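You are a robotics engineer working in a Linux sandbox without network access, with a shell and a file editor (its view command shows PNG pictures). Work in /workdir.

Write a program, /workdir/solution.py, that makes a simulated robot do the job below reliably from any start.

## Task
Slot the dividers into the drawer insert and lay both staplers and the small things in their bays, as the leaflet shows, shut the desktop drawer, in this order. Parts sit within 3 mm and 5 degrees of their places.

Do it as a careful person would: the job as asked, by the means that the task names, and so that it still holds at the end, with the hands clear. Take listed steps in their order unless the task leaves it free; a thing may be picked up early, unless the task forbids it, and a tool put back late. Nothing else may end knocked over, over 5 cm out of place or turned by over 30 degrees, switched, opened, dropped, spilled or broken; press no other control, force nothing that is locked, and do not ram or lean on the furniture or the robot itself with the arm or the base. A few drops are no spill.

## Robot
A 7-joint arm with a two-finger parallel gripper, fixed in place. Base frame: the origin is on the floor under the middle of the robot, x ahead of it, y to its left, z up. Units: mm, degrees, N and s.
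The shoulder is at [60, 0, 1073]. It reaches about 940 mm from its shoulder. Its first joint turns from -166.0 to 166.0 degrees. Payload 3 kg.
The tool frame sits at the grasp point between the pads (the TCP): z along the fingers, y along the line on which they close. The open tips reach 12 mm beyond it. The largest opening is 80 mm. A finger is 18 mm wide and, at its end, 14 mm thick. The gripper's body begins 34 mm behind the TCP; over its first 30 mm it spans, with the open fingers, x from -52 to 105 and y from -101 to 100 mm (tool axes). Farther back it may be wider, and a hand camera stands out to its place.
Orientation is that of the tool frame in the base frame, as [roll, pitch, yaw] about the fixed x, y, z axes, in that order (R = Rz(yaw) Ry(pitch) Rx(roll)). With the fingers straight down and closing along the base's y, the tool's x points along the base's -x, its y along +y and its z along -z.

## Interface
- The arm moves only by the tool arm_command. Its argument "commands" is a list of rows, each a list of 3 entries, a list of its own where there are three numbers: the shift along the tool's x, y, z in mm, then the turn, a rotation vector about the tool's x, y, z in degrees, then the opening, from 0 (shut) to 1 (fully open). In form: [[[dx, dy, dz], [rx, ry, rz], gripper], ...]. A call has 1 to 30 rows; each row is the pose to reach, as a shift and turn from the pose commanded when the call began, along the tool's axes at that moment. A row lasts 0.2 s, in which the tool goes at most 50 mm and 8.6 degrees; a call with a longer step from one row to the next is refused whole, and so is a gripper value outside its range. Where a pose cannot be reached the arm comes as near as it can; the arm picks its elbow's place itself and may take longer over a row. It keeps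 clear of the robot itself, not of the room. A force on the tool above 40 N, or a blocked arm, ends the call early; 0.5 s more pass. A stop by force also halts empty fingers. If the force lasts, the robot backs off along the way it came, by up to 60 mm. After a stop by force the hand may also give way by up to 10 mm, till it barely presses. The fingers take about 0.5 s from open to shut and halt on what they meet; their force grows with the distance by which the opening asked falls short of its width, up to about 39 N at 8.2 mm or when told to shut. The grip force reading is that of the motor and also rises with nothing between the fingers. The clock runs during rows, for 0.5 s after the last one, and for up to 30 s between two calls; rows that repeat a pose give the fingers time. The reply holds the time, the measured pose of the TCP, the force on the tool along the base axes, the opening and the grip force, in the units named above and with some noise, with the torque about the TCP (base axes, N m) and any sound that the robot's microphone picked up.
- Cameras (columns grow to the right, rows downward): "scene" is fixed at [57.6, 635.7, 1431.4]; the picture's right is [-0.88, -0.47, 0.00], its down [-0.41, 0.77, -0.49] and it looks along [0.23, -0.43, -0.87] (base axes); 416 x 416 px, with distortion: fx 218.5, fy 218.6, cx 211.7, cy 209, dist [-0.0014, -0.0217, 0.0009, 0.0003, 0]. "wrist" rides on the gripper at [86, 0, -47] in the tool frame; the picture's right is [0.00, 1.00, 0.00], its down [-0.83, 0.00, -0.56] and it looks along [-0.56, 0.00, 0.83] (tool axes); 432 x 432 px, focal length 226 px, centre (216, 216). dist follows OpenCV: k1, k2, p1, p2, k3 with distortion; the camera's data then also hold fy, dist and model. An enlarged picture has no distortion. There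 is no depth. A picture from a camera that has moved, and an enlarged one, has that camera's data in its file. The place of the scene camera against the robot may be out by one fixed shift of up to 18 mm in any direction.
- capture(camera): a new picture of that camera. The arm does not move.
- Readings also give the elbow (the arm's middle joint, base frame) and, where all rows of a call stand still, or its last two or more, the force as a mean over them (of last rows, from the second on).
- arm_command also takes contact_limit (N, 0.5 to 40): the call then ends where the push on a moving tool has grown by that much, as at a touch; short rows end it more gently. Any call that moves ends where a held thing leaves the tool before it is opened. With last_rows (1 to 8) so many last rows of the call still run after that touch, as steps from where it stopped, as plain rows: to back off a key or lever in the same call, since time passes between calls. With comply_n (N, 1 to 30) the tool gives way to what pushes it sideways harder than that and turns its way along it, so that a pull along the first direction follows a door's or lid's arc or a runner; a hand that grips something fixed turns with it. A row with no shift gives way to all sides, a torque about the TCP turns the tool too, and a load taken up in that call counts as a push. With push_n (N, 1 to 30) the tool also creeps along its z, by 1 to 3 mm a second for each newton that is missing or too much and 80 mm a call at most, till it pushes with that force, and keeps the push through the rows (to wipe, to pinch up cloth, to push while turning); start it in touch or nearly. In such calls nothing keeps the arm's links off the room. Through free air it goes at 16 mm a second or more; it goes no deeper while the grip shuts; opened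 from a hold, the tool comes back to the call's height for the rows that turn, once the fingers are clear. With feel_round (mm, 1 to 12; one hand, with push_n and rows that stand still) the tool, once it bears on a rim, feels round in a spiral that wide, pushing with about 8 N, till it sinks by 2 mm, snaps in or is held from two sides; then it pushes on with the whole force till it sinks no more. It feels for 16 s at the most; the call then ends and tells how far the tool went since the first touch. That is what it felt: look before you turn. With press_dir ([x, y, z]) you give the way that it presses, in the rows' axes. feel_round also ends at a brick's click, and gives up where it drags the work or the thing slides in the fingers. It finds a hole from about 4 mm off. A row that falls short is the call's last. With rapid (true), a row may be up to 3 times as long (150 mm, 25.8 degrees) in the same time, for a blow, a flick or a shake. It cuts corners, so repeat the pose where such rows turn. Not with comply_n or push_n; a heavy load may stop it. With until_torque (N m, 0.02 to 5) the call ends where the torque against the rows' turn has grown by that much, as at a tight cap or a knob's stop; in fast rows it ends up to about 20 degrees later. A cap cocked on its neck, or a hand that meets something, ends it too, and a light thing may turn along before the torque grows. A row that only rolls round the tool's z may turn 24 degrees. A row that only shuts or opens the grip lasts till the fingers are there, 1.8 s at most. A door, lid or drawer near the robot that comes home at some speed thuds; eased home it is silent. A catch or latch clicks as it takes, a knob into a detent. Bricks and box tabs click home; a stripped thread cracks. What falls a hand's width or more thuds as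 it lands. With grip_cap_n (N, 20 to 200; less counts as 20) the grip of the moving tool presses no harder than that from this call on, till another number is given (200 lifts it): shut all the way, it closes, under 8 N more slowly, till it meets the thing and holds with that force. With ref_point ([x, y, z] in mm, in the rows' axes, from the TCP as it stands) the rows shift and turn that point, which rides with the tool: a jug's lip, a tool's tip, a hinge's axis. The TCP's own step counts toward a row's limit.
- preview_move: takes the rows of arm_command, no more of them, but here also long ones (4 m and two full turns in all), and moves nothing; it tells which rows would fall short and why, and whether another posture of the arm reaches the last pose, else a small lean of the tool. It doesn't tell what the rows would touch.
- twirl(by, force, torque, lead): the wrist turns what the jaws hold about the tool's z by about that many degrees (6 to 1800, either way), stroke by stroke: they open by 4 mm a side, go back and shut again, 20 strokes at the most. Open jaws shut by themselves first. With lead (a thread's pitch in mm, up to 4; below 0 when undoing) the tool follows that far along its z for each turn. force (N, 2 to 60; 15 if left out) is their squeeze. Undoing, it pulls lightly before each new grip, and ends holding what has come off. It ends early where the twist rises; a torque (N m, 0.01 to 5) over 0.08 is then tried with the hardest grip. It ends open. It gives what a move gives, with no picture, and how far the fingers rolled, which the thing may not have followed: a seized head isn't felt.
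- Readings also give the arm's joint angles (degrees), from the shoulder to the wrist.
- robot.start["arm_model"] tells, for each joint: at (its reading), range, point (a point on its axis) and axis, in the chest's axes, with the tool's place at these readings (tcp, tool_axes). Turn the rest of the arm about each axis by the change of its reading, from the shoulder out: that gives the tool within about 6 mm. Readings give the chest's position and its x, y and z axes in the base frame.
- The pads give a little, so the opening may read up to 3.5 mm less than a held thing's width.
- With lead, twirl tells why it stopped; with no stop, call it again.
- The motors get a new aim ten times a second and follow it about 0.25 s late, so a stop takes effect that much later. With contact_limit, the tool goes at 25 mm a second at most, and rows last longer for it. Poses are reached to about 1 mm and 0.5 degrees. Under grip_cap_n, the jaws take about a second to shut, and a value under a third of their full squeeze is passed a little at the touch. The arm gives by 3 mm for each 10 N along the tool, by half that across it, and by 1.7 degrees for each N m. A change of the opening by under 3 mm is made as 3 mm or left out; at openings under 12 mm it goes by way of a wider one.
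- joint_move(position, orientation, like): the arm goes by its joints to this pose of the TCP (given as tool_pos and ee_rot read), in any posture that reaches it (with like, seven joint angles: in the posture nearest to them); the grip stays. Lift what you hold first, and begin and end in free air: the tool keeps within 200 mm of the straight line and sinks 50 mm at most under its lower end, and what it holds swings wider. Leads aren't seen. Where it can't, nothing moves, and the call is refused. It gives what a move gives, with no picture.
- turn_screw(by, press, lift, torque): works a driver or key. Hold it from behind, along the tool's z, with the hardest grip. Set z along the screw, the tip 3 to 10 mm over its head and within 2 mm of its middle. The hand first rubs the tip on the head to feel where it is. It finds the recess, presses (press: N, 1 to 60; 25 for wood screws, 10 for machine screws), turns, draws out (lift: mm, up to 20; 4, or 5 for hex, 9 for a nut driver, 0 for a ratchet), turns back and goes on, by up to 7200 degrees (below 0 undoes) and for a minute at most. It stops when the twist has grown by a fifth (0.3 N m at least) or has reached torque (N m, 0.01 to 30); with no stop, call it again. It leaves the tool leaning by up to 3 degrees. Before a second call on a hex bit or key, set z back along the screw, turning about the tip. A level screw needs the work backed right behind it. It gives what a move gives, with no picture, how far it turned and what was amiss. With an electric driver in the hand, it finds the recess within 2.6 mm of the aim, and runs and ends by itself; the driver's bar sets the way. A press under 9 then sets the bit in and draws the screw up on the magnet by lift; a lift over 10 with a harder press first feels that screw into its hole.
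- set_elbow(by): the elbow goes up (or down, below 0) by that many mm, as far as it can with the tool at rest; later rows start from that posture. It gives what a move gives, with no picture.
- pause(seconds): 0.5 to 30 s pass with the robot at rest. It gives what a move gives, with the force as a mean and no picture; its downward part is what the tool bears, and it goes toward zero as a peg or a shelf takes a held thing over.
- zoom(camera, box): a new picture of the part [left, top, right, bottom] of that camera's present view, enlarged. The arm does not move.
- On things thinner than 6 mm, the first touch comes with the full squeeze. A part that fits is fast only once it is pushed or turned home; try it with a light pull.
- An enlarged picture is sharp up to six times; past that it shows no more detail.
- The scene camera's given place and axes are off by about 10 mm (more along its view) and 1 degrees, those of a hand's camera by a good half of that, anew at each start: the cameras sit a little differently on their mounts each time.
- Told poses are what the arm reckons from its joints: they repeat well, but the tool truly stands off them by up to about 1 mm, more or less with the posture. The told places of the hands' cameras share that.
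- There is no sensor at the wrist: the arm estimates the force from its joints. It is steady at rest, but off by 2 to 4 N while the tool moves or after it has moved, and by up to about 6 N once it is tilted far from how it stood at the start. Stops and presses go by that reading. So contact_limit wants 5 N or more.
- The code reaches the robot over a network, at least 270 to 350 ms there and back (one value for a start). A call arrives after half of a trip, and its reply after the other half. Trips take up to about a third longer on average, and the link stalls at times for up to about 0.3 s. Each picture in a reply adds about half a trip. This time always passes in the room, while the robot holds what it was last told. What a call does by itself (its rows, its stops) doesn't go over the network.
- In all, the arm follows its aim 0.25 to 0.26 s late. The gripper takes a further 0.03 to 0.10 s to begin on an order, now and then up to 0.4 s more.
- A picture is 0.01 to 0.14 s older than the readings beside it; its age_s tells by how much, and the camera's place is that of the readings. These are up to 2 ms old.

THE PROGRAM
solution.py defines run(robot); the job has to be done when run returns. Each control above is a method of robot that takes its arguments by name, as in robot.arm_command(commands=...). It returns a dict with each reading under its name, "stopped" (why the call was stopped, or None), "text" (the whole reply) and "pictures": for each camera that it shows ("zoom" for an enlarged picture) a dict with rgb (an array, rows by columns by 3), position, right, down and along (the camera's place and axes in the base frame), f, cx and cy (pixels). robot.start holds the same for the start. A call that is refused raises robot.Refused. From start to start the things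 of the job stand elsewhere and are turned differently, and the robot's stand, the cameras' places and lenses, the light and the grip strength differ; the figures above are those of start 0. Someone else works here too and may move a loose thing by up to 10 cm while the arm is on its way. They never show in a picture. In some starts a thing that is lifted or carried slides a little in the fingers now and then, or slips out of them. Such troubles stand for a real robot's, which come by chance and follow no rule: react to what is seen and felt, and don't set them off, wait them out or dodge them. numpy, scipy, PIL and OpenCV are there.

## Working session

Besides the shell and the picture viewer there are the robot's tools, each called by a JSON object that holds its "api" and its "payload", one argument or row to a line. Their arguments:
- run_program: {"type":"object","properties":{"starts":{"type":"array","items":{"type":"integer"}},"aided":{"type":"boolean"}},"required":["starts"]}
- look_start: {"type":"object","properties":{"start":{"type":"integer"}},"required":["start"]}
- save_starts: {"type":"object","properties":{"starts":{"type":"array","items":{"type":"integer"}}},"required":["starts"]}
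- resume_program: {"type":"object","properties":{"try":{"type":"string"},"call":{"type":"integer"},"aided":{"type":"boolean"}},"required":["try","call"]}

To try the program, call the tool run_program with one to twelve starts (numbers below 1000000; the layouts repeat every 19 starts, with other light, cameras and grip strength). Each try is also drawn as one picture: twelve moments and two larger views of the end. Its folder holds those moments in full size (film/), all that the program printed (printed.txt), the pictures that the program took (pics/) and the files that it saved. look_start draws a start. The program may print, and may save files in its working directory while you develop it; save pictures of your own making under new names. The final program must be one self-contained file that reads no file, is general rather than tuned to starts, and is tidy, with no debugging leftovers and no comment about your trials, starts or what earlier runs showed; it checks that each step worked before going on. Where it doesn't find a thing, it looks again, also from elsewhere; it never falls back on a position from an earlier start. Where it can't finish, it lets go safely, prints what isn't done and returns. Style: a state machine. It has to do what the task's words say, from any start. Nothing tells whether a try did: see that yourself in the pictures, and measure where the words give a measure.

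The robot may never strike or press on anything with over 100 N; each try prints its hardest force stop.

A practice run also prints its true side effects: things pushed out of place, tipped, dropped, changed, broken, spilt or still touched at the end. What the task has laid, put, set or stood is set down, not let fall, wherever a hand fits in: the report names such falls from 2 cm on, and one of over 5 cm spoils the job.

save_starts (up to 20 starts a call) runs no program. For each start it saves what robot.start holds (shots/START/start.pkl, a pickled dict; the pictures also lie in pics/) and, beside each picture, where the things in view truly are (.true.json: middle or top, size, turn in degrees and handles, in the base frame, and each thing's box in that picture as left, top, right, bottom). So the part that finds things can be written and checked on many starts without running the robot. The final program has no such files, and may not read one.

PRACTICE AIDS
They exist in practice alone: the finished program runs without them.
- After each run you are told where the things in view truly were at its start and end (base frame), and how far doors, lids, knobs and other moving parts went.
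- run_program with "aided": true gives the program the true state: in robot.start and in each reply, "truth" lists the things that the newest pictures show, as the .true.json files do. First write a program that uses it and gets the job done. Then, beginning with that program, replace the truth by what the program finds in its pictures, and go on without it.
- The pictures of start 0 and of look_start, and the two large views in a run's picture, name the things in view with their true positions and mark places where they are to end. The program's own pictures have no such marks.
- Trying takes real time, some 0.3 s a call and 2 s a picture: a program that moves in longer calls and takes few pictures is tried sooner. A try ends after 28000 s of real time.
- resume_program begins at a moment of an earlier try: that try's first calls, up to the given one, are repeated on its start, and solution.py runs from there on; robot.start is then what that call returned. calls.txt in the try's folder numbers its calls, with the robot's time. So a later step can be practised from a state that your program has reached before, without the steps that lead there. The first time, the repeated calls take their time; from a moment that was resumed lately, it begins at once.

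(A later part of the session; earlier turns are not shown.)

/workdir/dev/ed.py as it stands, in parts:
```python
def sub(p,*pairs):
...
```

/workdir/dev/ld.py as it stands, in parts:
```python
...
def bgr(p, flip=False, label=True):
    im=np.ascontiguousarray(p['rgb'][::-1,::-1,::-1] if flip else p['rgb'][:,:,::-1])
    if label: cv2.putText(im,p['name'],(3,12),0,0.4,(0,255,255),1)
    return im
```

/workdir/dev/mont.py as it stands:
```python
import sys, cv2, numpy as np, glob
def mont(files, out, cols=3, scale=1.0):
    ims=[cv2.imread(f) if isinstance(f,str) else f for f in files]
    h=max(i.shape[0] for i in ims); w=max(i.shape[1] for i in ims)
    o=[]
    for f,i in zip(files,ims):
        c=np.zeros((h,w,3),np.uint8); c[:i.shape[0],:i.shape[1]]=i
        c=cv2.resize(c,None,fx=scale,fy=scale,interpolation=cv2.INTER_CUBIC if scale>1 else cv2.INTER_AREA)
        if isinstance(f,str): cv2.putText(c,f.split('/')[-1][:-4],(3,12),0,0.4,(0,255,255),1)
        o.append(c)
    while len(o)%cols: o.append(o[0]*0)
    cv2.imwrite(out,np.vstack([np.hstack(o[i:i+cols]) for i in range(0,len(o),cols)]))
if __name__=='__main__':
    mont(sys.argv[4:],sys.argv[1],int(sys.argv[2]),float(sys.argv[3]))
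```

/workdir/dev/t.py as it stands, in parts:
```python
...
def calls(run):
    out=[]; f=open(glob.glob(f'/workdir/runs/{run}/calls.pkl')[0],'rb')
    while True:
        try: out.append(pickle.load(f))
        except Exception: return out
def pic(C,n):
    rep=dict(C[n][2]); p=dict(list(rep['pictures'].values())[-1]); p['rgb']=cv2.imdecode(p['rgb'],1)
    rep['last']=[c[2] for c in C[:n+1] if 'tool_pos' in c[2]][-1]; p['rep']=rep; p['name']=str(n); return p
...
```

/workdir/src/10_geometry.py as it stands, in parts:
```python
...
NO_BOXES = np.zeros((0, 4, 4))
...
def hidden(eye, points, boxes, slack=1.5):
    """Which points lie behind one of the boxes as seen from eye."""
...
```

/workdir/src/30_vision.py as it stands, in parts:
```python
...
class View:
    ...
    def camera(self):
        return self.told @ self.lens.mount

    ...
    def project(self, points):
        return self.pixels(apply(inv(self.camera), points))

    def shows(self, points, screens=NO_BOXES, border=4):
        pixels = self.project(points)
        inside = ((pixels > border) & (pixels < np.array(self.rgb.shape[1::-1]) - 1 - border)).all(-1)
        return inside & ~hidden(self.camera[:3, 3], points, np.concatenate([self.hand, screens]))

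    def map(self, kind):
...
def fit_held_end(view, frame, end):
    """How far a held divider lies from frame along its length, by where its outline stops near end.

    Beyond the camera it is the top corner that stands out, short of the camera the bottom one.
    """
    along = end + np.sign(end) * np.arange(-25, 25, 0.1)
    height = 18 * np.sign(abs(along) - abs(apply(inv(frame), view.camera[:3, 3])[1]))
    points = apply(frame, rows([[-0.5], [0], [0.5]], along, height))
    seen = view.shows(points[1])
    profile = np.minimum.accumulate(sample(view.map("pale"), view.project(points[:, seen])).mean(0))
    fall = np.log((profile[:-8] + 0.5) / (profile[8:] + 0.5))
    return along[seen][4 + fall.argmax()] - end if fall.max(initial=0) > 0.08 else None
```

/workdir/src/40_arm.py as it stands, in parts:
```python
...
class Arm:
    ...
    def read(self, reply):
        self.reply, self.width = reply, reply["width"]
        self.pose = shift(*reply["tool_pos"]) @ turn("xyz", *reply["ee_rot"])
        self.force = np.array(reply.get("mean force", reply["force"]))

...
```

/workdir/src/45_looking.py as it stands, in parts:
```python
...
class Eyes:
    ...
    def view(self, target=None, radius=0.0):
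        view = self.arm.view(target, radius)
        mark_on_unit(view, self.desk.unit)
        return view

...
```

```bash
cd /workdir && cat src/60_job.py; cat dev/job.py dev/rec.py dev/mk.sh dev/t.py dev/ed.py
```

```text
# ---------------------------------------------------------------------------------------
# The job, as a state machine: each state is a method that returns the next state.
# ---------------------------------------------------------------------------------------

MOST_ROUNDS, MOST_SETBACKS = 10, 25


class State(Enum):
    SURVEY = auto()
    CHOOSE = auto()
    FIND = auto()
    PLAN = auto()
    TAKE = auto()
    SQUARE = auto()
    SLOT = auto()
    LAY = auto()
    NUDGE = auto()
    CHECK = auto()
    RECOVER = auto()
    REVIEW = auto()
    SHUT = auto()
    LEAVE = auto()
    DONE = auto()


class Job:
    def __init__(self, robot):
        self.robot, self.arm, self.desk = robot, Arm(robot), Desk()
        self.eyes = Eyes(self.arm, self.desk)
        self.part = self.action = None
        self.setbacks = self.misses = 0
        self.closing = self.closed = False

    def run(self):
        state = State.SURVEY
        while state is not State.DONE:
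            state = self.step(state)
        left = [f"the {part.name} is not in its place" for part in self.desk.parts if not part.placed]
        left += [] if self.closed else ["the drawer is not shut"]
        print("Not done: " + "; ".join(left) + "." if left else "All parts are in place and the drawer is shut.")

    def step(self, state):
        try:
            return getattr(self, state.name.lower())()
        except (Setback, self.robot.Refused) as trouble:
            print(f"{state.name} ({self.part.name if self.part else 'drawer'}): {trouble}")
            self.setbacks += 1
            if state is State.LEAVE:
                return State.DONE
            return State.RECOVER if self.setbacks < MOST_SETBACKS else State.LEAVE

    def survey(self):
        self.eyes.survey()
        return State.CHOOSE

    def choose(self):
        """Take the parts by the leaflet's steps; within a step, put off one that gives trouble."""
        waiting = [part for part in self.desk.parts if not part.placed]
        self.part = min(waiting, key=lambda part: (part.step, part.rounds), default=None)
        if self.part is None:
            return State.REVIEW
        if self.part.kind != "divider":
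            for part in waiting[::-1]:
                if part.pose is None and part is not self.part:
                    self.eyes.find(part)
        return State.FIND

    def find(self):
        if not self.eyes.find(self.part):
            print(f"The {self.part.name} is nowhere in sight.")
            self.part.rounds += MOST_ROUNDS // 2
            return State.CHOOSE if self.part.rounds < MOST_ROUNDS else State.LEAVE
        self.part.placed = self.desk.fits(self.part)
        return State.CHOOSE if self.part.placed else State.PLAN

    def plan(self):
        part = self.part
        part.rounds += 1
        if part.rounds > MOST_ROUNDS:
            return State.LEAVE
        tall = part.kind in ("stapler", "remover")
        planners = [plan_fitting, plan_drag] if tall or part.rounds % 3 == 1 else [plan_drag, plan_fitting]
        for planner in planners + [plan_parking, plan_push]:
            self.action = planner(part, self.desk)
            if self.action:
                return State.TAKE if isinstance(self.action, Carry) else State.NUDGE
        print(f"There is no room to take the {part.name} as it lies.")
        return State.CHOOSE

    def take(self):
        arm, part, carry = self.arm, self.part, self.action
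        arm.opening = carry.opening
        arm.approach(carry.grip @ shift(z=-carry.depth - 12))
        if carry.depth < 5:
            self.feel_down(carry.grip, 3.5)
        else:
            arm.creep(carry.grip, 4)
        arm.set_fingers(0)
        if not 0.85 * carry.width - 1.5 < arm.width < carry.width + 2.5:
            raise Setback(f"the fingers closed to {arm.width:.1f} mm instead of {carry.width:.0f} mm")
        if part.kind != "divider" and not self.eyes.still_there(part):
            raise Setback("it no longer lies where it was seen")
        missed = (inv(arm.pose) @ carry.grip)[:3, 3]
        carry.hold = shift(missed[0], 0, missed[2]) @ carry.hold
        arm.load, arm.held_width, self.misses = (carry.hold @ part.box)[None], arm.width, 0
        self.desk.racked.pop(part, None)
        arm.move(shift(z=25) @ arm.aim, 8)
        return State.SQUARE if part.kind == "divider" and carry.final else State.LAY

    def feel_down(self, goal, beyond):
        """Go a little past goal; where the fingertips meet the surface, stay just clear of it."""
        arm = self.arm
        if arm.move(goal @ shift(z=beyond), 2, settle=2, touch=6):
            if (inv(arm.pose) @ goal)[2, 3] > 2.5:
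                raise Setback("something was in the way")
            arm.move(shift(z=1) @ arm.aim, 2, settle=2, bearing_on=True)

    def square(self):
        """Stand the held divider on the unit's top: that levels it and tells how deep it hangs."""
        arm, carry = self.arm, self.action
        x, side = combinations((0, 40, -40), (90, -90))
        stands = self.desk.unit @ shift(x, 112, UNIT_TOP + 18) @ turn("z", side)
        tools = stands @ inv(carry.hold)
        effort = abs(spin_of(tools) - spin_of(arm.aim)) + abs(spin_of(tools) - spin_of(carry.release)) + abs(x)
        tool = tools[np.where(within_reach(tools), effort, np.inf).argmin()]
        arm.travel(shift(z=36) @ tool)
        if not arm.move(shift(z=-12) @ tool, 2.5, settle=2, touch=12):
            raise Setback("the divider did not meet the unit's top")
        carry.hold = inv(tool) @ shift(z=tool[2, 3] - arm.pose[2, 3]) @ tool @ carry.hold
        return State.SLOT

    def slot(self):
        """Start the divider in one slot, lean it on that end, then bring the other end down."""
        arm, part, carry = self.arm, self.part, self.action
        crosses = part.size[1] < 2 * INNER_Y - 10
        tilt, started = (1.0, 33.5) if crosses else (3.0, 28.5)
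        aside = (0.0, 0.7, -0.7)[self.misses % 3]
        self.misses += 1

        def at(along, height, angle):
            bottom = shift(aside, along, height - 18) @ turn("x", angle)
            return carry.target @ bottom @ shift(z=18) @ inv(carry.hold)

        self.sight_end(at(0, CRUISE - FLOOR, 0))
        arm.travel(at(2.5 if crosses else -4.5, started + 14, tilt))
        arm.move(at(2.5, started + 10, tilt), 10, settle=1)
        arm.creep(at(2.5, started, tilt), 3)
        arm.move(at(-1.5, started, tilt), 2, bearing_on=True)
        arm.creep(at(-1.5, started - 7, tilt), 2, 12)
        arm.creep(at(0, started - 10, 0), 2, 12)
        for rocking in ((), (2.5, -2.5, 0)):
            height = carry.drop + arm.pose[2, 3] - carry.release[2, 3]
            for along in rocking:
                arm.move(at(along, height - 2, 0), 1, bearing_on=True)
            arm.move(at(0, carry.drop or -1.5, 0), 3, settle=2, touch=10)
            if arm.pose[2, 3] - carry.release[2, 3] < 3:
                return self.let_go(12.0)
        raise Setback("the divider did not go down its slots")

    def sight_end(self, tool):
        """Correct the hold by where the divider's near end shows against the insert's dark floor."""
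        arm, carry = self.arm, self.action
        for _ in range(3):
            camera = apply(inv(carry.hold), CAMERA[:3, 3])
            end = np.sign(camera[1]) * self.part.size[1] / 2
            corner = (0, end, 18 * np.sign(abs(end) - abs(camera[1])))
            eye, tip = apply(tool @ carry.hold, [camera, corner])
            behind = eye + (tip - eye) * (RIM - 10 - eye[2]) / (tip[2] - eye[2])
            arm.travel(shift(*apply(self.desk.insert, (34, -45, RIM - 10)) - behind) @ tool)
            frame = arm.pose @ carry.hold
            slid = fit_held_end(arm.view(apply(frame, corner), 26), frame, end)
            if slid is None:
                break
            carry.hold = carry.hold @ shift(y=slid)
            if abs(slid) < 3:
                return
        raise Setback("the divider's end does not show where it should")

    def lay(self):
        arm, carry = self.arm, self.action
        rise = max(RIM + 28 - lowest(self.part, carry.release @ carry.hold), 25)
        arm.travel(shift(z=rise) @ carry.release)
        arm.move(shift(z=0 if carry.drop else -1.5) @ carry.release, 3, settle=2, touch=7)
        if arm.pose[2, 3] - carry.release[2, 3] > 18:
            raise Setback("it met something on the way down")
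        return self.let_go(arm.width + (3.2 if carry.final else 10.0))

    def let_go(self, opening):
        arm = self.arm
        arm.set_fingers(opening)
        if arm.reply["grasp_force"] > 3:
            arm.set_fingers(arm.width + 3.2)
        self.part.pose = self.action.target
        arm.move(arm.aim @ shift(z=-30), 6, bearing_on=True)
        return State.CHECK

    def nudge(self):
        arm, stroke = self.arm, self.action
        arm.opening = stroke.opening
        arm.approach(shift(z=10) @ stroke.start)
        if not stroke.on_top:
            arm.creep(shift(z=3) @ stroke.start)
            self.feel_down(stroke.start, 0.0)
        elif arm.move(shift(z=-22) @ stroke.start, 2, settle=2, touch=12 if self.part.kind == "divider" else 6):
            arm.move(shift(z=-1) @ arm.aim, 2, bearing_on=True)
        else:
            raise Setback("the fingertips did not meet it")
        arm.move(stroke.change @ arm.aim, 3, 3, settle=2, touch=12)
        self.part.pose = stroke.change @ self.part.pose
        arm.move(shift(z=30) @ arm.aim, 6, bearing_on=True)
        return State.CHECK

    def check(self):
        self.eyes.track_insert()
        return State.FIND

    def recover(self):
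        """Free the hand after a setback, then look at what has become of things."""
        arm, part = self.arm, self.part
        if arm.held_width and part.kind == "divider" and 0 < self.misses < 3:
            arm.move(shift(z=30) @ arm.aim, 6, bearing_on=True)
            self.eyes.track_insert()
            self.action.target = self.desk.target(part)
            return State.SQUARE
        self.free_hand()
        if self.desk.insert is None:
            return State.SURVEY
        return State.CHECK if part else State.SHUT if self.closing else State.CHOOSE

    def free_hand(self):
        """Set down on the drawer unit what is held, and draw the fingers back."""
        arm = self.arm
        if arm.held_width:
            arm.move(shift(z=30) @ arm.aim, 6, bearing_on=True)
            tool = self.desk.unit @ shift(0, 140) @ down(180)
            tool = shift(z=UNIT_TOP - bottoms(tool @ arm.load).min()) @ tool
            arm.travel(shift(z=36) @ tool)
            arm.move(shift(z=-30) @ tool, 2.5, touch=8)
        if arm.held_width or arm.lost:
            frame = arm.pose @ self.action.hold
            over_unit = gaps(shift(*frame[:2, 3], RIM) @ block(1, 1, 1), self.desk.unit @ UNIT_BOXES) < 0
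            self.part.pose = shift(z=(UNIT_TOP if over_unit else FLOOR) + 8 - frame[2, 3]) @ frame
        if arm.opening == 0 and arm.width > 1:
            arm.set_fingers(arm.width + 8)
        arm.lost = False
        arm.move(arm.aim @ shift(z=-30), 6, bearing_on=True)

    def review(self):
        """Look over the whole insert once more before the drawer is shut on it."""
        desk = self.desk
        self.eyes.track_insert()
        views = self.eyes.circle_round(apply(desk.insert, (0, 0, RIM)), 160)
        for part in desk.parts:
            part.pose = self.eyes.confirm(part, views, desk.target(part))
            if part.pose is None or not desk.fits(part):
                part.pose = desk.target(part)
                part.placed = self.eyes.find(part) and desk.fits(part)
        return State.SHUT if all(part.placed for part in desk.parts) else State.CHOOSE

    def shut(self):
        """Push the drawer's front with the shut fingers, and ease it home."""
        arm = self.arm
        self.closing, arm.opening = True, 0.0

        def at(y):
            return self.desk.unit @ shift(0, y, 830) @ down(90)

        def reached():
            return apply(inv(self.desk.unit), arm.pose[:3, 3])[1]

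        home = 96 - 16 - 9.5
        arm.approach(at(-142))
        if not arm.move(at(home + 8), 4, touch=6):
            raise Setback("the fingers did not meet the drawer's front")
        if reached() < home - 14:
            arm.move(at(home - 12), 5, touch=28)
        arm.move(at(home + 10), 0.8, settle=2, touch=18)
        if reached() < home - 3:
            raise Setback(f"the drawer stopped {home - reached():.0f} mm short")
        self.closed = True
        arm.move(at(home - 15), 5, bearing_on=True)
        return State.LEAVE

    def leave(self):
        self.free_hand()
        self.arm.move(shift(z=max(1000 - self.arm.aim[2, 3], 0)) @ self.arm.aim)
        return State.DONE


def run(robot):
    Job(robot).run()
def _fmt(job, T):
    E = inv(job.desk.drawer) @ T
    return f"{E[:3,3]} yaw {wrap(bearing(E[:3,1])-90):.1f} tilt {angle_between(UP,E[:3,2]):.1f}"
def _true(job, name):
    for rep in job.robot.pics[::-1][:3]:
        if 'truth' not in rep: return ''
        key = name.replace('first ','').replace('second ','')
        c = [t for t in truth(rep).values() if t['name'] == key]
        if c:
            part = [p for p in job.desk.parts if p.name == name]
            t = min(c, key=lambda t: norm(t['centre']-part[0].pose[:3,3])) if part and part[0].pose is not None else c[0]
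            return f"| TRUE {apply(inv(job.desk.drawer), t['centre'])} yaw {wrap(t['yaw']-bearing(job.desk.drawer[:3,0])):.1f} tilt {t.get('tilt')} {t.get('foot_top_z')}"
    return '| not in view'
def _wrapfn(name, show):
    f = globals()[name]
    def g(*a, **k):
        t = _time.process_time(); r = f(*a, **k); s = show(r, *a)
        if s: print(f'      {name} {s} ({_time.process_time()-t:.1f}s)')
        return r
    globals()[name] = g
class DevJob(Job):
    def step(self, state):
        print(f'[{self.robot.n} t{self.robot.clock:.0f} cpu{_time.process_time():.0f}] {state.name} {self.part.name if self.part else ""}')
        self.hook(state)
        new = super().step(state)
        a = self.arm
        if self.desk.drawer is None: return new
        if state in (State.SURVEY, State.CHECK): print('   insert', _fmt(self, self.desk.insert), _true(self, 'drawer insert'))
        if state is State.SURVEY: print('   mount', a.lens.mount[:3,3], rotvec(a.lens.mount), 'gains', a.lens.gains*100, 'unit', _fmt(self, self.desk.unit))
        if state is State.FIND and self.part.pose is not None: print('   seen', _fmt(self, self.part.pose), _true(self, self.part.name), 'misfit', np.round(self.desk.misfit(self.part),1))
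        if state is State.REVIEW: print('   misfits', [np.round(self.desk.misfit(p),1).tolist() for p in self.desk.parts])
        if state is State.PLAN and isinstance(self.action, Carry):
            c = self.action; print('   carry final', c.final, 'tcp in part', inv(c.hold)[:3,3], 'depth', c.depth, 'open %.1f' % c.opening, 'w', c.width, 'lean %.0f -> %.0f' % (lean(c.grip), lean(c.release)), 'spin %.0f -> %.0f' % (spin_of(c.grip), spin_of(c.release)), 'drop', c.drop)
        if state is State.PLAN and isinstance(self.action, Stroke):
            c = self.action; print('   stroke', c.on_top, _fmt(self, c.start), '->', _fmt(self, c.change @ c.start))
        if state in (State.TAKE, State.SQUARE, State.SLOT): print('   hold', inv(self.action.hold)[:3,3], 'w', a.width, 'F', a.force)
        if state in (State.SURVEY, State.FIND, State.CHECK, State.RECOVER):
            d = self.desk
            _pk.dump(dict(n=self.robot.n, state=state.name, mount=a.lens.mount, gains=a.lens.gains, drawer=d.drawer, unit=d.unit, insert=d.insert, rack=d.rack, parts=[(p.pose, p.placed, p in d.racked, p.rounds) for p in d.parts]), self.log); self.log.flush()
        return new
    def let_go(self, opening):
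        print('   let go at', (inv(self.desk.insert) @ self.arm.pose @ self.action.hold)[:3,3], 'F', self.arm.force, 'w', self.arm.width)
        return super().let_go(opening)
    def hook(self, state): pass
def run(robot):
    _wrapfn('fit_divider', lambda r, p, *a: f'{p.name} support {r.support:.2f} n {r.count}')
    _wrapfn('fit_thing', lambda r, m, f, *a: f'{m.part.name} support {r.support:.2f} share {m.share(r.pose):.2f} free tilt {angle_between(UP,f[:3,2]):.0f} level ratio {m(m.levelled(f)[None])[0]/m(f[None])[0]:.3f}')
    _wrapfn('fit_edges', lambda r, v, o, *a: f'insert support {r.support:.2f} n {r.count}' if 'insert' in o.__qualname__ else '')
    _wrapfn('fit_held_end', lambda r, *a: f'{r}')
    for n in ('plan_fitting','plan_parking','plan_drag','plan_push'): _wrapfn(n, lambda r, *a: 'ok' if r else 'none')
    job = DevJob(Rec(robot)); job.log = open('desk.pkl', 'wb')
    try: job.run()
    except Exception:
        import traceback; traceback.print_exc(file=_sys.stdout); raise

# ---- dev harness ----
import pickle as _pk, sys as _sys, time as _time
np.set_printoptions(suppress=True, linewidth=200, precision=1)
def truth(rep):
    t = rep['truth']; t = t if isinstance(t, list) else t['things']
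    T = {}
    for x in t:
        n = x['name']; T[n+'2' if n in T else n] = x
    return T
class Rec:
    def __init__(s, robot):
        s.r = robot; s.start = robot.start; s.Refused = robot.Refused; s.n = 0; s.pics = []; s.clock = 0
        s.f = open('calls.pkl', 'wb'); s.dump('start', {}, robot.start)
        _sys.stdout = open('log.txt', 'w', buffering=1)
    def dump(s, name, kw, rep):
        rep = dict(rep)
        rep['pictures'] = {k: dict(p, rgb=cv2.imencode('.png', p['rgb'], [cv2.IMWRITE_PNG_COMPRESSION, 1])[1]) for k, p in rep.get('pictures', {}).items()}
        _pk.dump((name, kw, rep), s.f); s.f.flush()
    def __getattr__(s, name):
        def call(**kw):
            rep = getattr(s.r, name)(**kw); s.n += 1; s.dump(name, kw, rep); s.last = rep; s.pics = (s.pics + [rep]*bool(rep.get('pictures')))[-4:]; s.clock = rep.get('clock', s.clock)
            if name == 'arm_command':
                for l in rep['text'].split('\n'):
                    if l.split(':')[0] not in ('clock','tool_pos','ee_rot','force','mean force','wrist_torque','width','grasp_force','joint angles','elbow','chest position','chest axes','stops so far',"joints allow a turn about the tool's z of") and 'as much as was asked' not in l: print('  >>', s.n, l[:100])
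            return rep
        return call

#!/bin/sh
cd /workdir; cat src/[1-9]*.py dev/rec.py dev/job.py > solution.py; for n in "$@"; do cat dev/$n.py >> solution.py; done; python3 -m py_compile solution.py
import sys, glob, pickle, time; sys.path.insert(0,'/workdir/dev')
from ld import *
for _f in sorted(glob.glob('/workdir/src/[1-9]*.py')): exec(compile(open(_f).read(), _f, 'exec'))
np.set_printoptions(suppress=True, linewidth=200, precision=2)
RUNS=['010_start20']+[f'011_start{n}' for n in (0,2,4,6,7,8,14,15,16,18)]
def truth(rep):
    t = rep['truth']; t = t if isinstance(t, list) else t['things']
    T = {}
    for x in t:
        n = x['name']; T[n+'2' if n in T else n] = x
    return T
def tool_of(p):
    l=p['rep']['last']; return shift(*l['tool_pos'])@turn('xyz',*l['ee_rot'])
def V(p,lens):
    l=p['rep']['last']; hb=hand_boxes(l['width'])[:-1].copy()
    for i in range(3): hb[:,i,i]+=2
    v=View(p,lens,tool_of(p)@hb); v.p=p; v.tool=tool_of(p); return v
def xyy(T): return np.r_[T[:3,3], bearing(T[:3,0])]
def draw(v, sets, im=None, g=1.0):
    im=np.ascontiguousarray((255*(v.p['rgb'][:,:,::-1]/255)**g).astype(np.uint8)) if im is None else im
    for E,c in sets:
        for e in E:
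            P=e[0]+np.linspace(0,1,12)[:,None]*(e[1]-e[0]); L=apply(inv(v.camera),P); q=v.pixels(L[L[:,2]>6])
            if len(q)>1: cv2.polylines(im,[np.round(np.clip(q,-9e3,9e3)*16).astype(np.int32)],False,c,1,cv2.LINE_AA,4)
    return np.ascontiguousarray(im[::-1,::-1])
BE=np.array([(a,b) for a in CUBE for b in CUBE if abs(a-b).sum()==2 and (b-a).sum()>0])
def wires(boxes): return np.concatenate([apply(b,BE) for b in boxes])
try: CAL=pickle.load(open('/workdir/tmp/cal.pkl','rb'))
except Exception: CAL={}
def ortho(v,T,x0,x1,y0,y1,s=0.25,g=1.0,grid=10):
    xs=np.arange(x0,x1,s); ys=np.arange(y1,y0,-s)
    X=np.stack(list(np.meshgrid(xs,ys))+[np.zeros((len(ys),len(xs)))],-1)
    uv=v.project(apply(T,X.reshape(-1,3))).astype(np.float32).reshape(len(ys),len(xs),2)
    im=cv2.remap(np.ascontiguousarray(v.p['rgb'][:,:,::-1]),uv[...,0],uv[...,1],cv2.INTER_CUBIC)
    im=(255*(im/255)**g).astype(np.uint8)
    if grid:
        for x in np.arange(math.ceil(x0/grid)*grid,x1,grid):
            for y in np.arange(math.ceil(y0/grid)*grid,y1,grid):
                cv2.circle(im,(int(round((x-x0)/s)),int(round((y1-y)/s))),1,(0,0,255) if x==0 or y==0 else (0,255,0),-1)
    return im
def lens_of(r):
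    k=[x for x in RUNS if x.split('_')[1]==r.split('_')[1]][0]
    m,T=CAL[k]; lens=Lens(m.copy()); v=V(load(k,'survey')[0],lens)
    P=apply(T,DRAWER_PATTERN[1][1]); P=P[v.shows(P)]
    w=np.array([np.median(sample(v.rgb[...,i],v.project(P))) for i in range(3)]); lens.gains=w.mean()/w
    return lens,T
NAMES=dict(red='red stapler',blue='blue stapler',orange='orange tape roll',green='green staple remover',yellow='yellow staple refill')
def tpose(t): return shift(*t['centre'][:2],sum(t['foot_top_z'])/2)@turn('z',t['yaw'])
def calls(run):
    out=[]; f=open(glob.glob(f'/workdir/runs/{run}/calls.pkl')[0],'rb')
    while True:
        try: out.append(pickle.load(f))
        except Exception: return out
def pic(C,n):
    rep=dict(C[n][2]); p=dict(list(rep['pictures'].values())[-1]); p['rgb']=cv2.imdecode(p['rgb'],1)
    rep['last']=[c[2] for c in C[:n+1] if 'tool_pos' in c[2]][-1]; p['rep']=rep; p['name']=str(n); return p
def desk_of(r):
    lens,T=lens_of(r); v=V(load(r,'survey')[0],lens); P=apply(T,DRAWER_PATTERN[1][1]); P=P[v.shows(P)]
    lens.gains=220/np.array([np.median(sample(v.rgb[...,i],v.project(P))) for i in range(3)])
    d=Desk(); d.drawer=d.unit=d.insert=T; return lens,d
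def fmt(d,T):
    if T is None: return 'None'
    E=inv(d.drawer)@T; return f"{E[:3,3].round(1)} yaw {wrap(bearing(E[:3,1])-90):.1f} tilt {angle_between(UP,E[:3,2]):.1f}"
def tfmt(d,t): return f"| TRUE {apply(inv(d.drawer), t['centre']).round(1)} yaw {wrap(t['yaw']-bearing(d.drawer[:3,0])):.1f} tilt {t.get('tilt')}"
def cfmt(c):
    if c is None: return 'None'
    return f"tcp {inv(c.hold)[:3,3].round(1)} depth {c.depth} open {c.opening:.1f} w {c.width} lean {lean(c.grip):.0f}->{lean(c.release):.0f} spin {spin_of(c.grip):.0f}->{spin_of(c.release):.0f} drop {c.drop}"
def state_at(run,n):
    f=open(f'/workdir/runs/{run}/desk.pkl','rb'); S=None
    while True:
        try: s=pickle.load(f)
        except Exception: break
        if s['n']<=n or S is None: S=s
    d=Desk(); d.drawer,d.unit,d.insert,d.rack=S['drawer'],S['unit'],S['insert'],S['rack']
    for p,(T,pl,rk,ro) in zip(d.parts,S['parts']):
        p.pose,p.placed,p.rounds=T,pl,ro
        if not rk: d.racked.pop(p,None)
    return Lens(S['mount'],S['gains']),d
def sub(p,*pairs):
    import glob; p=glob.glob('/workdir/src/'+p+'*')[0] if '/' not in p else p
    s=open(p).read()
    for a,b in pairs:
        if isinstance(a,tuple):
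            assert s.count(a[0])==1,(p,a,s.count(a[0])); i=s.index(a[0]); j=s.index(a[1],i+1) if a[1] else len(s); s=s[:i]+b+s[j:]
        else:
            assert s.count(a)==1,(p,a,s.count(a)); s=s.replace(a,b)
    open(p,'w').write(s)
```

```bash
cd /workdir && python3 dev/ev.py 021; grep -n "fit_held_end\|SLOT\|SQUARE\|hold" runs/021_start27/log.txt | head -50; cat tmp/he.py; cat dev/ld.py; cat dev/ev.py
```

```text
021_start19 t597 FAIL 69.9 0.7 296.1 363.2 344.3 346.6 312.3 415.8 407.5 | takes 2 nudges 1 thuds 0
      SQUARE (first plain divider): it left the fingers
      There is no room to take the first plain divider as it lies.
      Not done: the first plain divider is not in its place; the notched divider is not in its place; the short divi
021_start22 t867 OK 1.3 0.6 0.8 0.6 0.6 1.1 1.1 0.6 0.9 | takes 9 nudges 1 thuds 1
021_start23 t842 OK 0.8 0.6 0.7 0.6 1.6 1.2 1.0 1.6 0.8 | takes 9 nudges 1 thuds 1
021_start24 t686 FAIL 1.2 0.6 0.8 138.7 343.6 344.2 308.2 421.1 406.2 | takes 13 nudges 0 thuds 1
      SQUARE (short divider): it left the fingers
      TAKE (short divider): the fingers closed to 8.6 mm instead of 4 mm
      TAKE (short divider): the fingers closed to 9.0 mm instead of 4 mm
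      TAKE (short divider): the fingers closed to 11.3 mm instead of 4 mm
      TAKE (short divider): the fingers closed to 12.2 mm instead of 4 mm
      TAKE (short divider): the fingers closed to 11.8 mm instead of 4 mm
      TAKE (short divider): the fingers closed to 11.3 mm instead of 4 mm
      TAKE (short divider): the fingers closed to 8.8 mm instead of 4 mm
      Not done: the short divider is not in its place; the red stapler is not in its place; the blue stapler is not 
021_start25 t806 OK 0.1 0.7 0.7 0.7 1.0 1.0 0.9 1.5 0.8 | takes 10 nudges 0 thuds 0
      TAKE (short divider): it left the fingers
021_start27 t1004 OK 0.3 0.7 0.7 0.8 0.7 0.6 1.1 1.5 0.5 | takes 10 nudges 1 thuds 0
      SLOT (short divider): the divider's end does not show where it should
17:   hold [-0.  -4.8 10.5] w 4.0 F [-1.1 -0.7 -2.1]
18:[32 t60 cpu3] SQUARE first plain divider
19:   hold [-0.  -4.8 10.2] w 4.0 F [-0.5 -0.9  1.7]
20:[35 t71 cpu3] SLOT first plain divider
21:      fit_held_end 0.2999999999996419 (0.0s)
23:   hold [-0.  -5.1 10.2] w 12.0 F [-0.9 -0.7 -1.2]
41:   hold [-0.  -4.6 10.5] w 4.0 F [ 0.  -0.5 -2.4]
42:[73 t145 cpu4] SQUARE second plain divider
43:   hold [-0.  -4.6 10.7] w 4.0 F [-1.4 -0.7  0.4]
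44:[76 t156 cpu4] SLOT second plain divider
45:      fit_held_end 0.5999999999996533 (0.0s)
47:   hold [-0.  -5.2 10.7] w 12.0 F [ 0.3 -0.5 -1.9]
64:   hold [-0.  -4.1 10. ] w 4.0 F [-0.7 -1.5 -2.1]
65:[113 t223 cpu5] SQUARE notched divider
66:   hold [-0.  -4.1 10.3] w 4.0 F [-0.1 -0.5  0.7]
67:[116 t235 cpu5] SLOT notched divider
68:      fit_held_end -3.552713678800501e-13 (0.0s)
70:   hold [-0.  -4.1 10.3] w 12.0 F [-1.5 -0.6 -2.9]
86:   hold [-0.  -0.3 19.5] w 3.7 F [-0.1 -0.4 -2.8]
87:[154 t310 cpu8] SQUARE short divider
88:   hold [-0.  -0.3 20. ] w 3.7 F [-0.3 -1.   1.6]
89:[157 t320 cpu8] SLOT short divider
90:      fit_held_end 11.000000000000512 (0.0s)
91:      fit_held_end 6.500000000000455 (0.0s)
92:      fit_held_end -16.299999999999876 (0.0s)
93:SLOT (short divider): the divider's end does not show where it should
94:   hold [-0.  -1.5 20. ] w 3.7 F [-0.6 -1.3 -0.6]
98:[168 t335 cpu9] SQUARE short divider
99:   hold [-0.  -1.5 19.8] w 3.7 F [-0.8 -0.1  0.9]
100:[171 t346 cpu9] SLOT short divider
101:      fit_held_end 10.2000000000005 (0.0s)
102:      fit_held_end 6.500000000000455 (0.0s)
103:      fit_held_end -16.299999999999876 (0.0s)
104:SLOT (short divider): the divider's end does not show where it should
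105:   hold [-0.  -1.9 19.8] w 3.7 F [-0.1  0.1  0.9]
109:[182 t360 cpu9] SQUARE short divider
110:   hold [ 0.  -1.9 19.7] w 3.7 F [-0.6 -2.1  1.4]
111:[185 t372 cpu9] SLOT short divider
112:      fit_held_end 10.600000000000506 (0.0s)
113:      fit_held_end -11.899999999999814 (0.0s)
114:      fit_held_end 11.100000000000506 (0.0s)
115:SLOT (short divider): the divider's end does not show where it should
116:   hold [  0.  -11.7  19.7] w 3.7 F [ 0.1 -0.2 -0.4]
130:   hold [ 0.   0.2 20.1] w 3.7 F [-0.1 -1.1 -2.9]
131:[212 t424 cpu11] SQUARE short divider
132:   hold [ 0.   0.2 20.4] w 3.7 F [0.2 0.2 1.5]
133:[214 t430 cpu11] SLOT short divider
134:      fit_held_end -10.7000000000005 (0.0s)
135:      fit_held_end -7.100000000000449 (0.0s)
136:      fit_held_end 15.999999999999872 (0.0s)
exec(open('/workdir/dev/t.py').read())
for r in sys.argv[1:]:
    C=calls(r); lens,d=state_at(r,30)
    z=[n for n,c in enumerate(C) if c[0]=='zoom' and 2<pic(C,n)['rep']['last']['width']<5]
    for n in z[:12]:
        p=pic(C,n); v=V(p,lens); tool=v.tool
        t=max([t for t in truth(p['rep']).values() if 'divider' in t['name']],key=lambda t:t['centre'][2])
        if t['centre'][2]<820: print(r,n,'not in view'); continue
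        L=142 if 'short' in t['name'] else 185
        c=np.array(t['centre'],float); c-=tool[:3,1]*((c-tool[:3,3])@tool[:3,1])
        F=shift(*c)@turn('z',bearing(tool[:3,0])-90)
        res=[fit_held_end(v,F@shift(y=-o),L/2) for o in (0,-8,8)]
        print(r,n,t['name'],[None if x is None else round(float(x-o),1) for x,o in zip(res,(0,-8,8))],'cam',apply(inv(F),v.camera[:3,3]).round())
import pickle, glob, numpy as np, cv2, sys
sys.path.insert(0,'/workdir/dev')
from mont import mont
def load(run, pat='*'):
    out=[]
    for f in sorted(glob.glob(f"/workdir/runs/{run if 'start' in run else run+chr(42)}/[0-9]*_{pat}.pkl")):
        r=pickle.load(open(f,'rb')); p=dict(list(r['pictures'].values())[0]); p['rep']=r; p['name']=f.split('/')[-1][:-4]; out.append(p)
    return out
def bgr(p, flip=False, label=True):
    im=np.ascontiguousarray(p['rgb'][::-1,::-1,::-1] if flip else p['rgb'][:,:,::-1])
    if label: cv2.putText(im,p['name'],(3,12),0,0.4,(0,255,255),1)
    return im
exec(open('/workdir/dev/t.py').read())
import re
for pat in sys.argv[1:]:
  for path in sorted(glob.glob(f'/workdir/runs/{pat}*'),key=lambda p:int(p.split('start')[-1].split('_')[0])):
    r=path.split('/')[-1]; C=calls(r); log=open(path+'/log.txt').read()
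    reps=[c[2] for c in C if c[2].get('pictures') and 'truth' in c[2]]
    out=[]
    if reps:
        rep=max(reps[-5:],key=lambda r:len(truth(r))); T=truth(rep); t=T.get('drawer insert')
        lens,d=state_at(r,10**6)
        if t:
            I=shift(*t['centre'][:2])@pose(d.insert[:3,:3])
            for p in make_parts():
                c=[x for x in T.values() if p.name.endswith(x['name'])]
                if not c: out.append('?'); continue
                e=min((apply(inv(I),x['centre'])-p.place[:3,3] for x in c),key=norm); out.append('%.1f'%norm(e))
    tr=[l for l in log.split('\n') if re.match(r'[A-Z]+ \(|The|Not done|Traceback',l)]
    print(r,'t%.0f'%[c[2]['clock'] for c in C if 'clock' in c[2]][-1],'OK' if 'All parts' in log else 'FAIL',' '.join(out),'| takes',log.count('] TAKE'),'nudges',log.count('] NUDGE'),'thuds',log.count('thud'))
    last=None
    for l in tr:
        if l!=last: print('     ',l[:110])
        last=l
```

```bash
cd /workdir && cat dev/mont.py; cat > tmp/a.py <<'E'
exec(open('/workdir/dev/t.py').read())
ims=[]
for r,rng in (('021_start27',range(155,168)),('021_start22',range(150,175)),('021_start23',range(150,175)),('021_start27',range(30,42))):
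    C=calls(r)
    for n in rng:
        if C[n][0]=='zoom' and pic(C,n)['rep']['last']['width']<5: ims.append(bgr(pic(C,n)))
print(len(ims))
mont(ims,'/workdir/tmp/m.png',3)
E
python3 tmp/a.py
```

```text
import sys, cv2, numpy as np, glob
def mont(files, out, cols=3, scale=1.0):
    ims=[cv2.imread(f) if isinstance(f,str) else f for f in files]
    h=max(i.shape[0] for i in ims); w=max(i.shape[1] for i in ims)
    o=[]
    for f,i in zip(files,ims):
        c=np.zeros((h,w,3),np.uint8); c[:i.shape[0],:i.shape[1]]=i
        c=cv2.resize(c,None,fx=scale,fy=scale,interpolation=cv2.INTER_CUBIC if scale>1 else cv2.INTER_AREA)
        if isinstance(f,str): cv2.putText(c,f.split('/')[-1][:-4],(3,12),0,0.4,(0,255,255),1)
        o.append(c)
    while len(o)%cols: o.append(o[0]*0)
    cv2.imwrite(out,np.vstack([np.hstack(o[i:i+cols]) for i in range(0,len(o),cols)]))
if __name__=='__main__':
    mont(sys.argv[4:],sys.argv[1],int(sys.argv[2]),float(sys.argv[3]))
7
```

View /workdir/tmp/m.png

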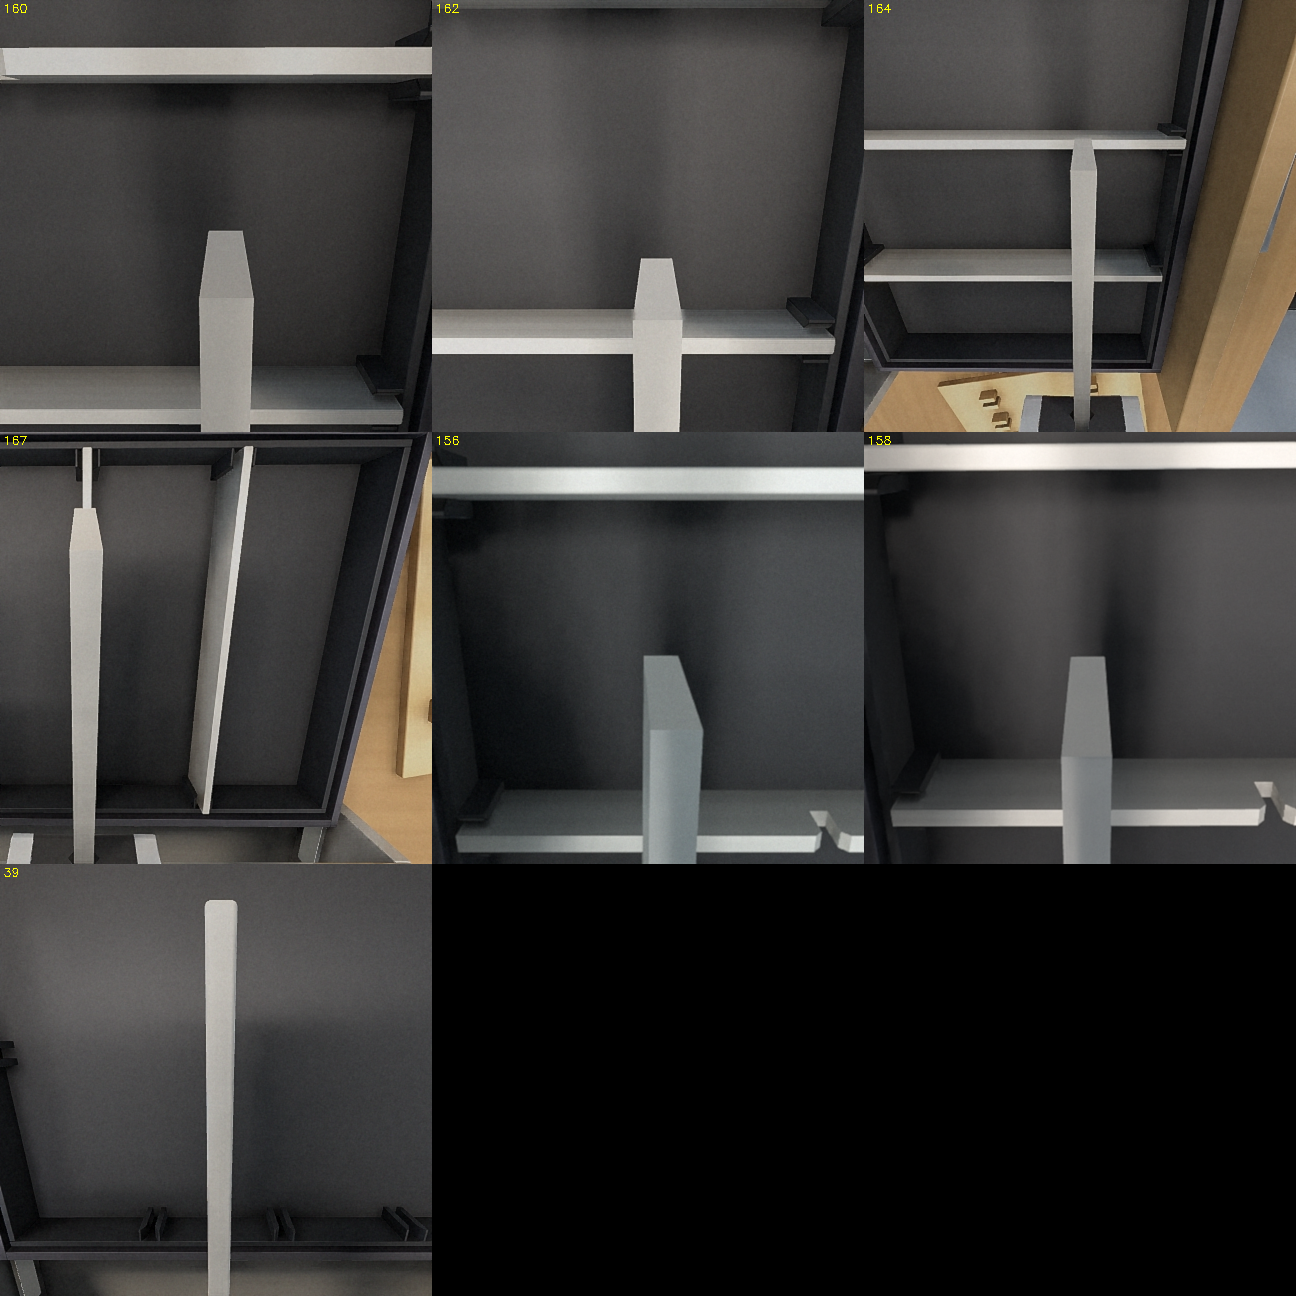

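```bash
cd /workdir && cat > tmp/e.py <<'E'
exec(open('dev/ed.py').read())
sub('30',('''    def shows(self, points, screens=NO_BOXES, border=4):
        pixels = self.project(points)
        inside = ((pixels > border) & (pixels < np.array(self.rgb.shape[1::-1]) - 1 - border)).all(-1)
        return inside & ~hidden(self.camera[:3, 3], points, np.concatenate([self.hand, screens]))
''','''    def covers(self, points):
        pixels = self.project(points)
        return ((pixels > 4) & (pixels < np.array(self.rgb.shape[1::-1]) - 5)).all(-1)

    def shows(self, points, screens=NO_BOXES):
        return self.covers(points) & ~hidden(self.camera[:3, 3], points, np.concatenate([self.hand, screens]))
'''),("seen = view.shows(points[1])","seen = view.covers(points[1])"))
E
python3 tmp/e.py; python3 tmp/he.py 021_start27 021_start22 021_start23; grep -v "fit_\|insert" runs/021_start24/log.txt | sed -n '/short divider/,$p' | head -70
```

```text
021_start27 39 plain divider [-0.6, -0.6, -0.6] cam [-1. 76. 73.]
021_start27 80 plain divider [-0.7, -0.7, -0.7] cam [-1. 76. 74.]
021_start27 120 notched divider [-0.2, -0.2, -0.2] cam [-1. 76. 73.]
021_start27 160 short divider [-0.5, -0.5, -0.5] cam [-1. 81. 69.]
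021_start27 162 short divider [-0.4, -0.4, -0.4] cam [-1. 81. 69.]
021_start27 164 short divider [1.1, 1.1, 1.1] cam [-1. 81. 69.]
021_start27 167 short divider [8.2, 8.2, 8.2] cam [-1. 61. 88.]
021_start27 168 short divider [8.2, 8.2, 8.2] cam [-1. 61. 88.]
021_start27 174 short divider [-0.4, -0.4, -0.4] cam [-1. 81. 70.]
021_start27 176 short divider [0.1, 0.1, 0.1] cam [-1. 81. 70.]
021_start27 178 short divider [1.4, 1.4, 1.4] cam [-1. 81. 70.]
021_start27 181 short divider [8.2, 8.2, 8.2] cam [-0. 61. 88.]
021_start22 39 plain divider [0.0, 0.0, 0.0] cam [-2. 78. 78.]
021_start22 79 plain divider [-0.8, -0.8, -0.8] cam [-2. 62. 91.]
021_start22 118 notched divider [-0.9, -0.9, -0.9] cam [ -2. 145.  65.]
021_start22 156 short divider [-0.9, -0.9, -0.9] cam [-2. 83. 75.]
021_start23 39 plain divider [0.2, 0.2, 0.2] cam [ 1. 85. 81.]
021_start23 79 plain divider [-0.2, -0.3, -0.2] cam [ 1. 84. 80.]
021_start23 119 notched divider [-0.1, -0.1, -0.1] cam [ 1. 85. 82.]
021_start23 158 short divider [0.0, 0.0, 0.0] cam [ 1. 91. 76.]
[141 t275 cpu6] FIND short divider
   seen [-281.8  -31.4  766.2] yaw -4.1 tilt 0.0 | TRUE [-281.9  -30.5  766. ] yaw -4.6 tilt 0 [748.0, 784.0] misfit [356.2  85. ]
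[147 t287 cpu6] PLAN short divider
      plan_fitting ok (2.5s)
   carry final True tcp in part [-0. -0. 20.] depth 10.0 open 20.0 w 4.0 lean 0 -> 0 spin -82 -> -135 drop 12
[147 t287 cpu8] TAKE short divider
   hold [ 0.   0.1 20.3] w 3.6 F [-0.9 -0.9  0.2]
[153 t302 cpu8] SQUARE short divider
  >> 155 heard: thud
  >> 155 stopped in row 4: the held thing left the tool; the commanded pose is now the measured one
SQUARE (short divider): it left the fingers
   hold [ 0.   0.1 20.3] w 0.0 F [ 0.7 -0.9 -0.5]
[155 t305 cpu8] RECOVER short divider
[156 t308 cpu8] CHECK short divider
[159 t310 cpu9] FIND short divider
   seen [-234.9  -52.2  762. ] yaw -22.2 tilt 90.0 | TRUE [-234.8  -51.5  762. ] yaw 158.4 tilt 90 [760.0, 764.0] misfit [312.7 107.7]
[171 t333 cpu10] PLAN short divider
      plan_drag none (0.0s)
      plan_fitting none (2.3s)
      plan_parking ok (1.6s)
   carry final False tcp in part [-6. 28. -0.] depth 8.0 open 52.0 w 36.0 lean 0 -> 0 spin 84 -> 41 drop 6
[171 t333 cpu14] TAKE short divider
   hold [-5.7 28.  -0. ] w 35.1 F [-0.4  0.1 -0.6]
[178 t355 cpu14] LAY short divider
   let go at [  0.3  99.7 851.8] F [-0.8 -1.1  0.3] w 35.1
[183 t367 cpu14] CHECK short divider
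[186 t371 cpu14] FIND short divider
   seen [  0.  100.2 846. ] yaw -89.8 tilt 90.0 | TRUE [  0.2 100.  846. ] yaw 89.4 tilt 90 [844.0, 848.0] misfit [139.  90.]
[192 t383 cpu14] PLAN short divider
      plan_drag none (0.0s)
      plan_fitting ok (3.3s)
   carry final True tcp in part [ 0. -0. 20.] depth 10.0 open 32.3 w 4.0 lean 40 -> 0 spin -141 -> -135 drop 12
[192 t383 cpu17] TAKE short divider
TAKE (short divider): the fingers closed to 8.6 mm instead of 4 mm
   hold [ 0. -0. 20.] w 8.6 F [-0.1 -0.9  7.5]
[197 t400 cpu17] RECOVER short divider
[199 t404 cpu17] CHECK short divider
[203 t411 cpu18] FIND short divider
   seen [ -0.1 107.4 846. ] yaw -89.0 tilt 90.0 | TRUE [ -0.4 107.8 846. ] yaw 89.4 tilt 90 [844.0, 848.0] misfit [144.4  90. ]
[209 t423 cpu18] PLAN short divider
      plan_fitting ok (2.4s)
   carry final True tcp in part [ 0.  0. 20.] depth 10.0 open 32.3 w 4.0 lean 40 -> 0 spin 40 -> 45 drop 12
[209 t423 cpu20] TAKE short divider
TAKE (short divider): the fingers closed to 9.0 mm instead of 4 mm
   hold [ 0.  0. 20.] w 9.0 F [-2.9 -3.5  9. ]
[213 t434 cpu20] RECOVER short divider
[215 t439 cpu20] CHECK short divider
[219 t446 cpu20] FIND short divider
   seen [ -1.1 113.9 846. ] yaw -89.1 tilt 90.0 | TRUE [ -1.  114.2 846. ] yaw 89.4 tilt 90 [844.0, 848.0] misfit [149.6  90. ]
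[225 t457 cpu21] PLAN short divider
      plan_drag none (0.0s)
      plan_fitting ok (2.0s)
   carry final True tcp in part [ -0. -28.  20.] depth 10.0 open 32.3 w 4.0 lean 40 -> 0 spin -143 -> -138 drop 12
[225 t457 cpu23] TAKE short divider
TAKE (short divider): the fingers closed to 11.3 mm instead of 4 mm
   hold [ -0. -28.  20.] w 11.3 F [ -9.7 -13.1   3.8]
[230 t473 cpu23] RECOVER short divider
[232 t477 cpu23] CHECK short divider
[236 t484 cpu23] FIND short divider
   seen [ -1.3 112.1 846. ] yaw -90.7 tilt 90.0 | TRUE [ -1.  112.8 846. ] yaw 89.4 tilt 90 [844.0, 848.0] misfit [148.2  90. ]
[242 t496 cpu23] PLAN short divider
      plan_drag none (0.0s)
      plan_fitting ok (2.1s)
   carry final True tcp in part [-0. -0. 20.] depth 10.0 open 32.3 w 4.0 lean 40 -> 0 spin -142 -> -135 drop 12
[242 t496 cpu25] TAKE short divider
TAKE (short divider): the fingers closed to 12.2 mm instead of 4 mm
   hold [-0. -0. 20.] w 12.2 F [ -8.3 -10.6   4.5]
[247 t511 cpu25] RECOVER short divider
[249 t516 cpu25] CHECK short divider
[253 t523 cpu25] FIND short divider
```

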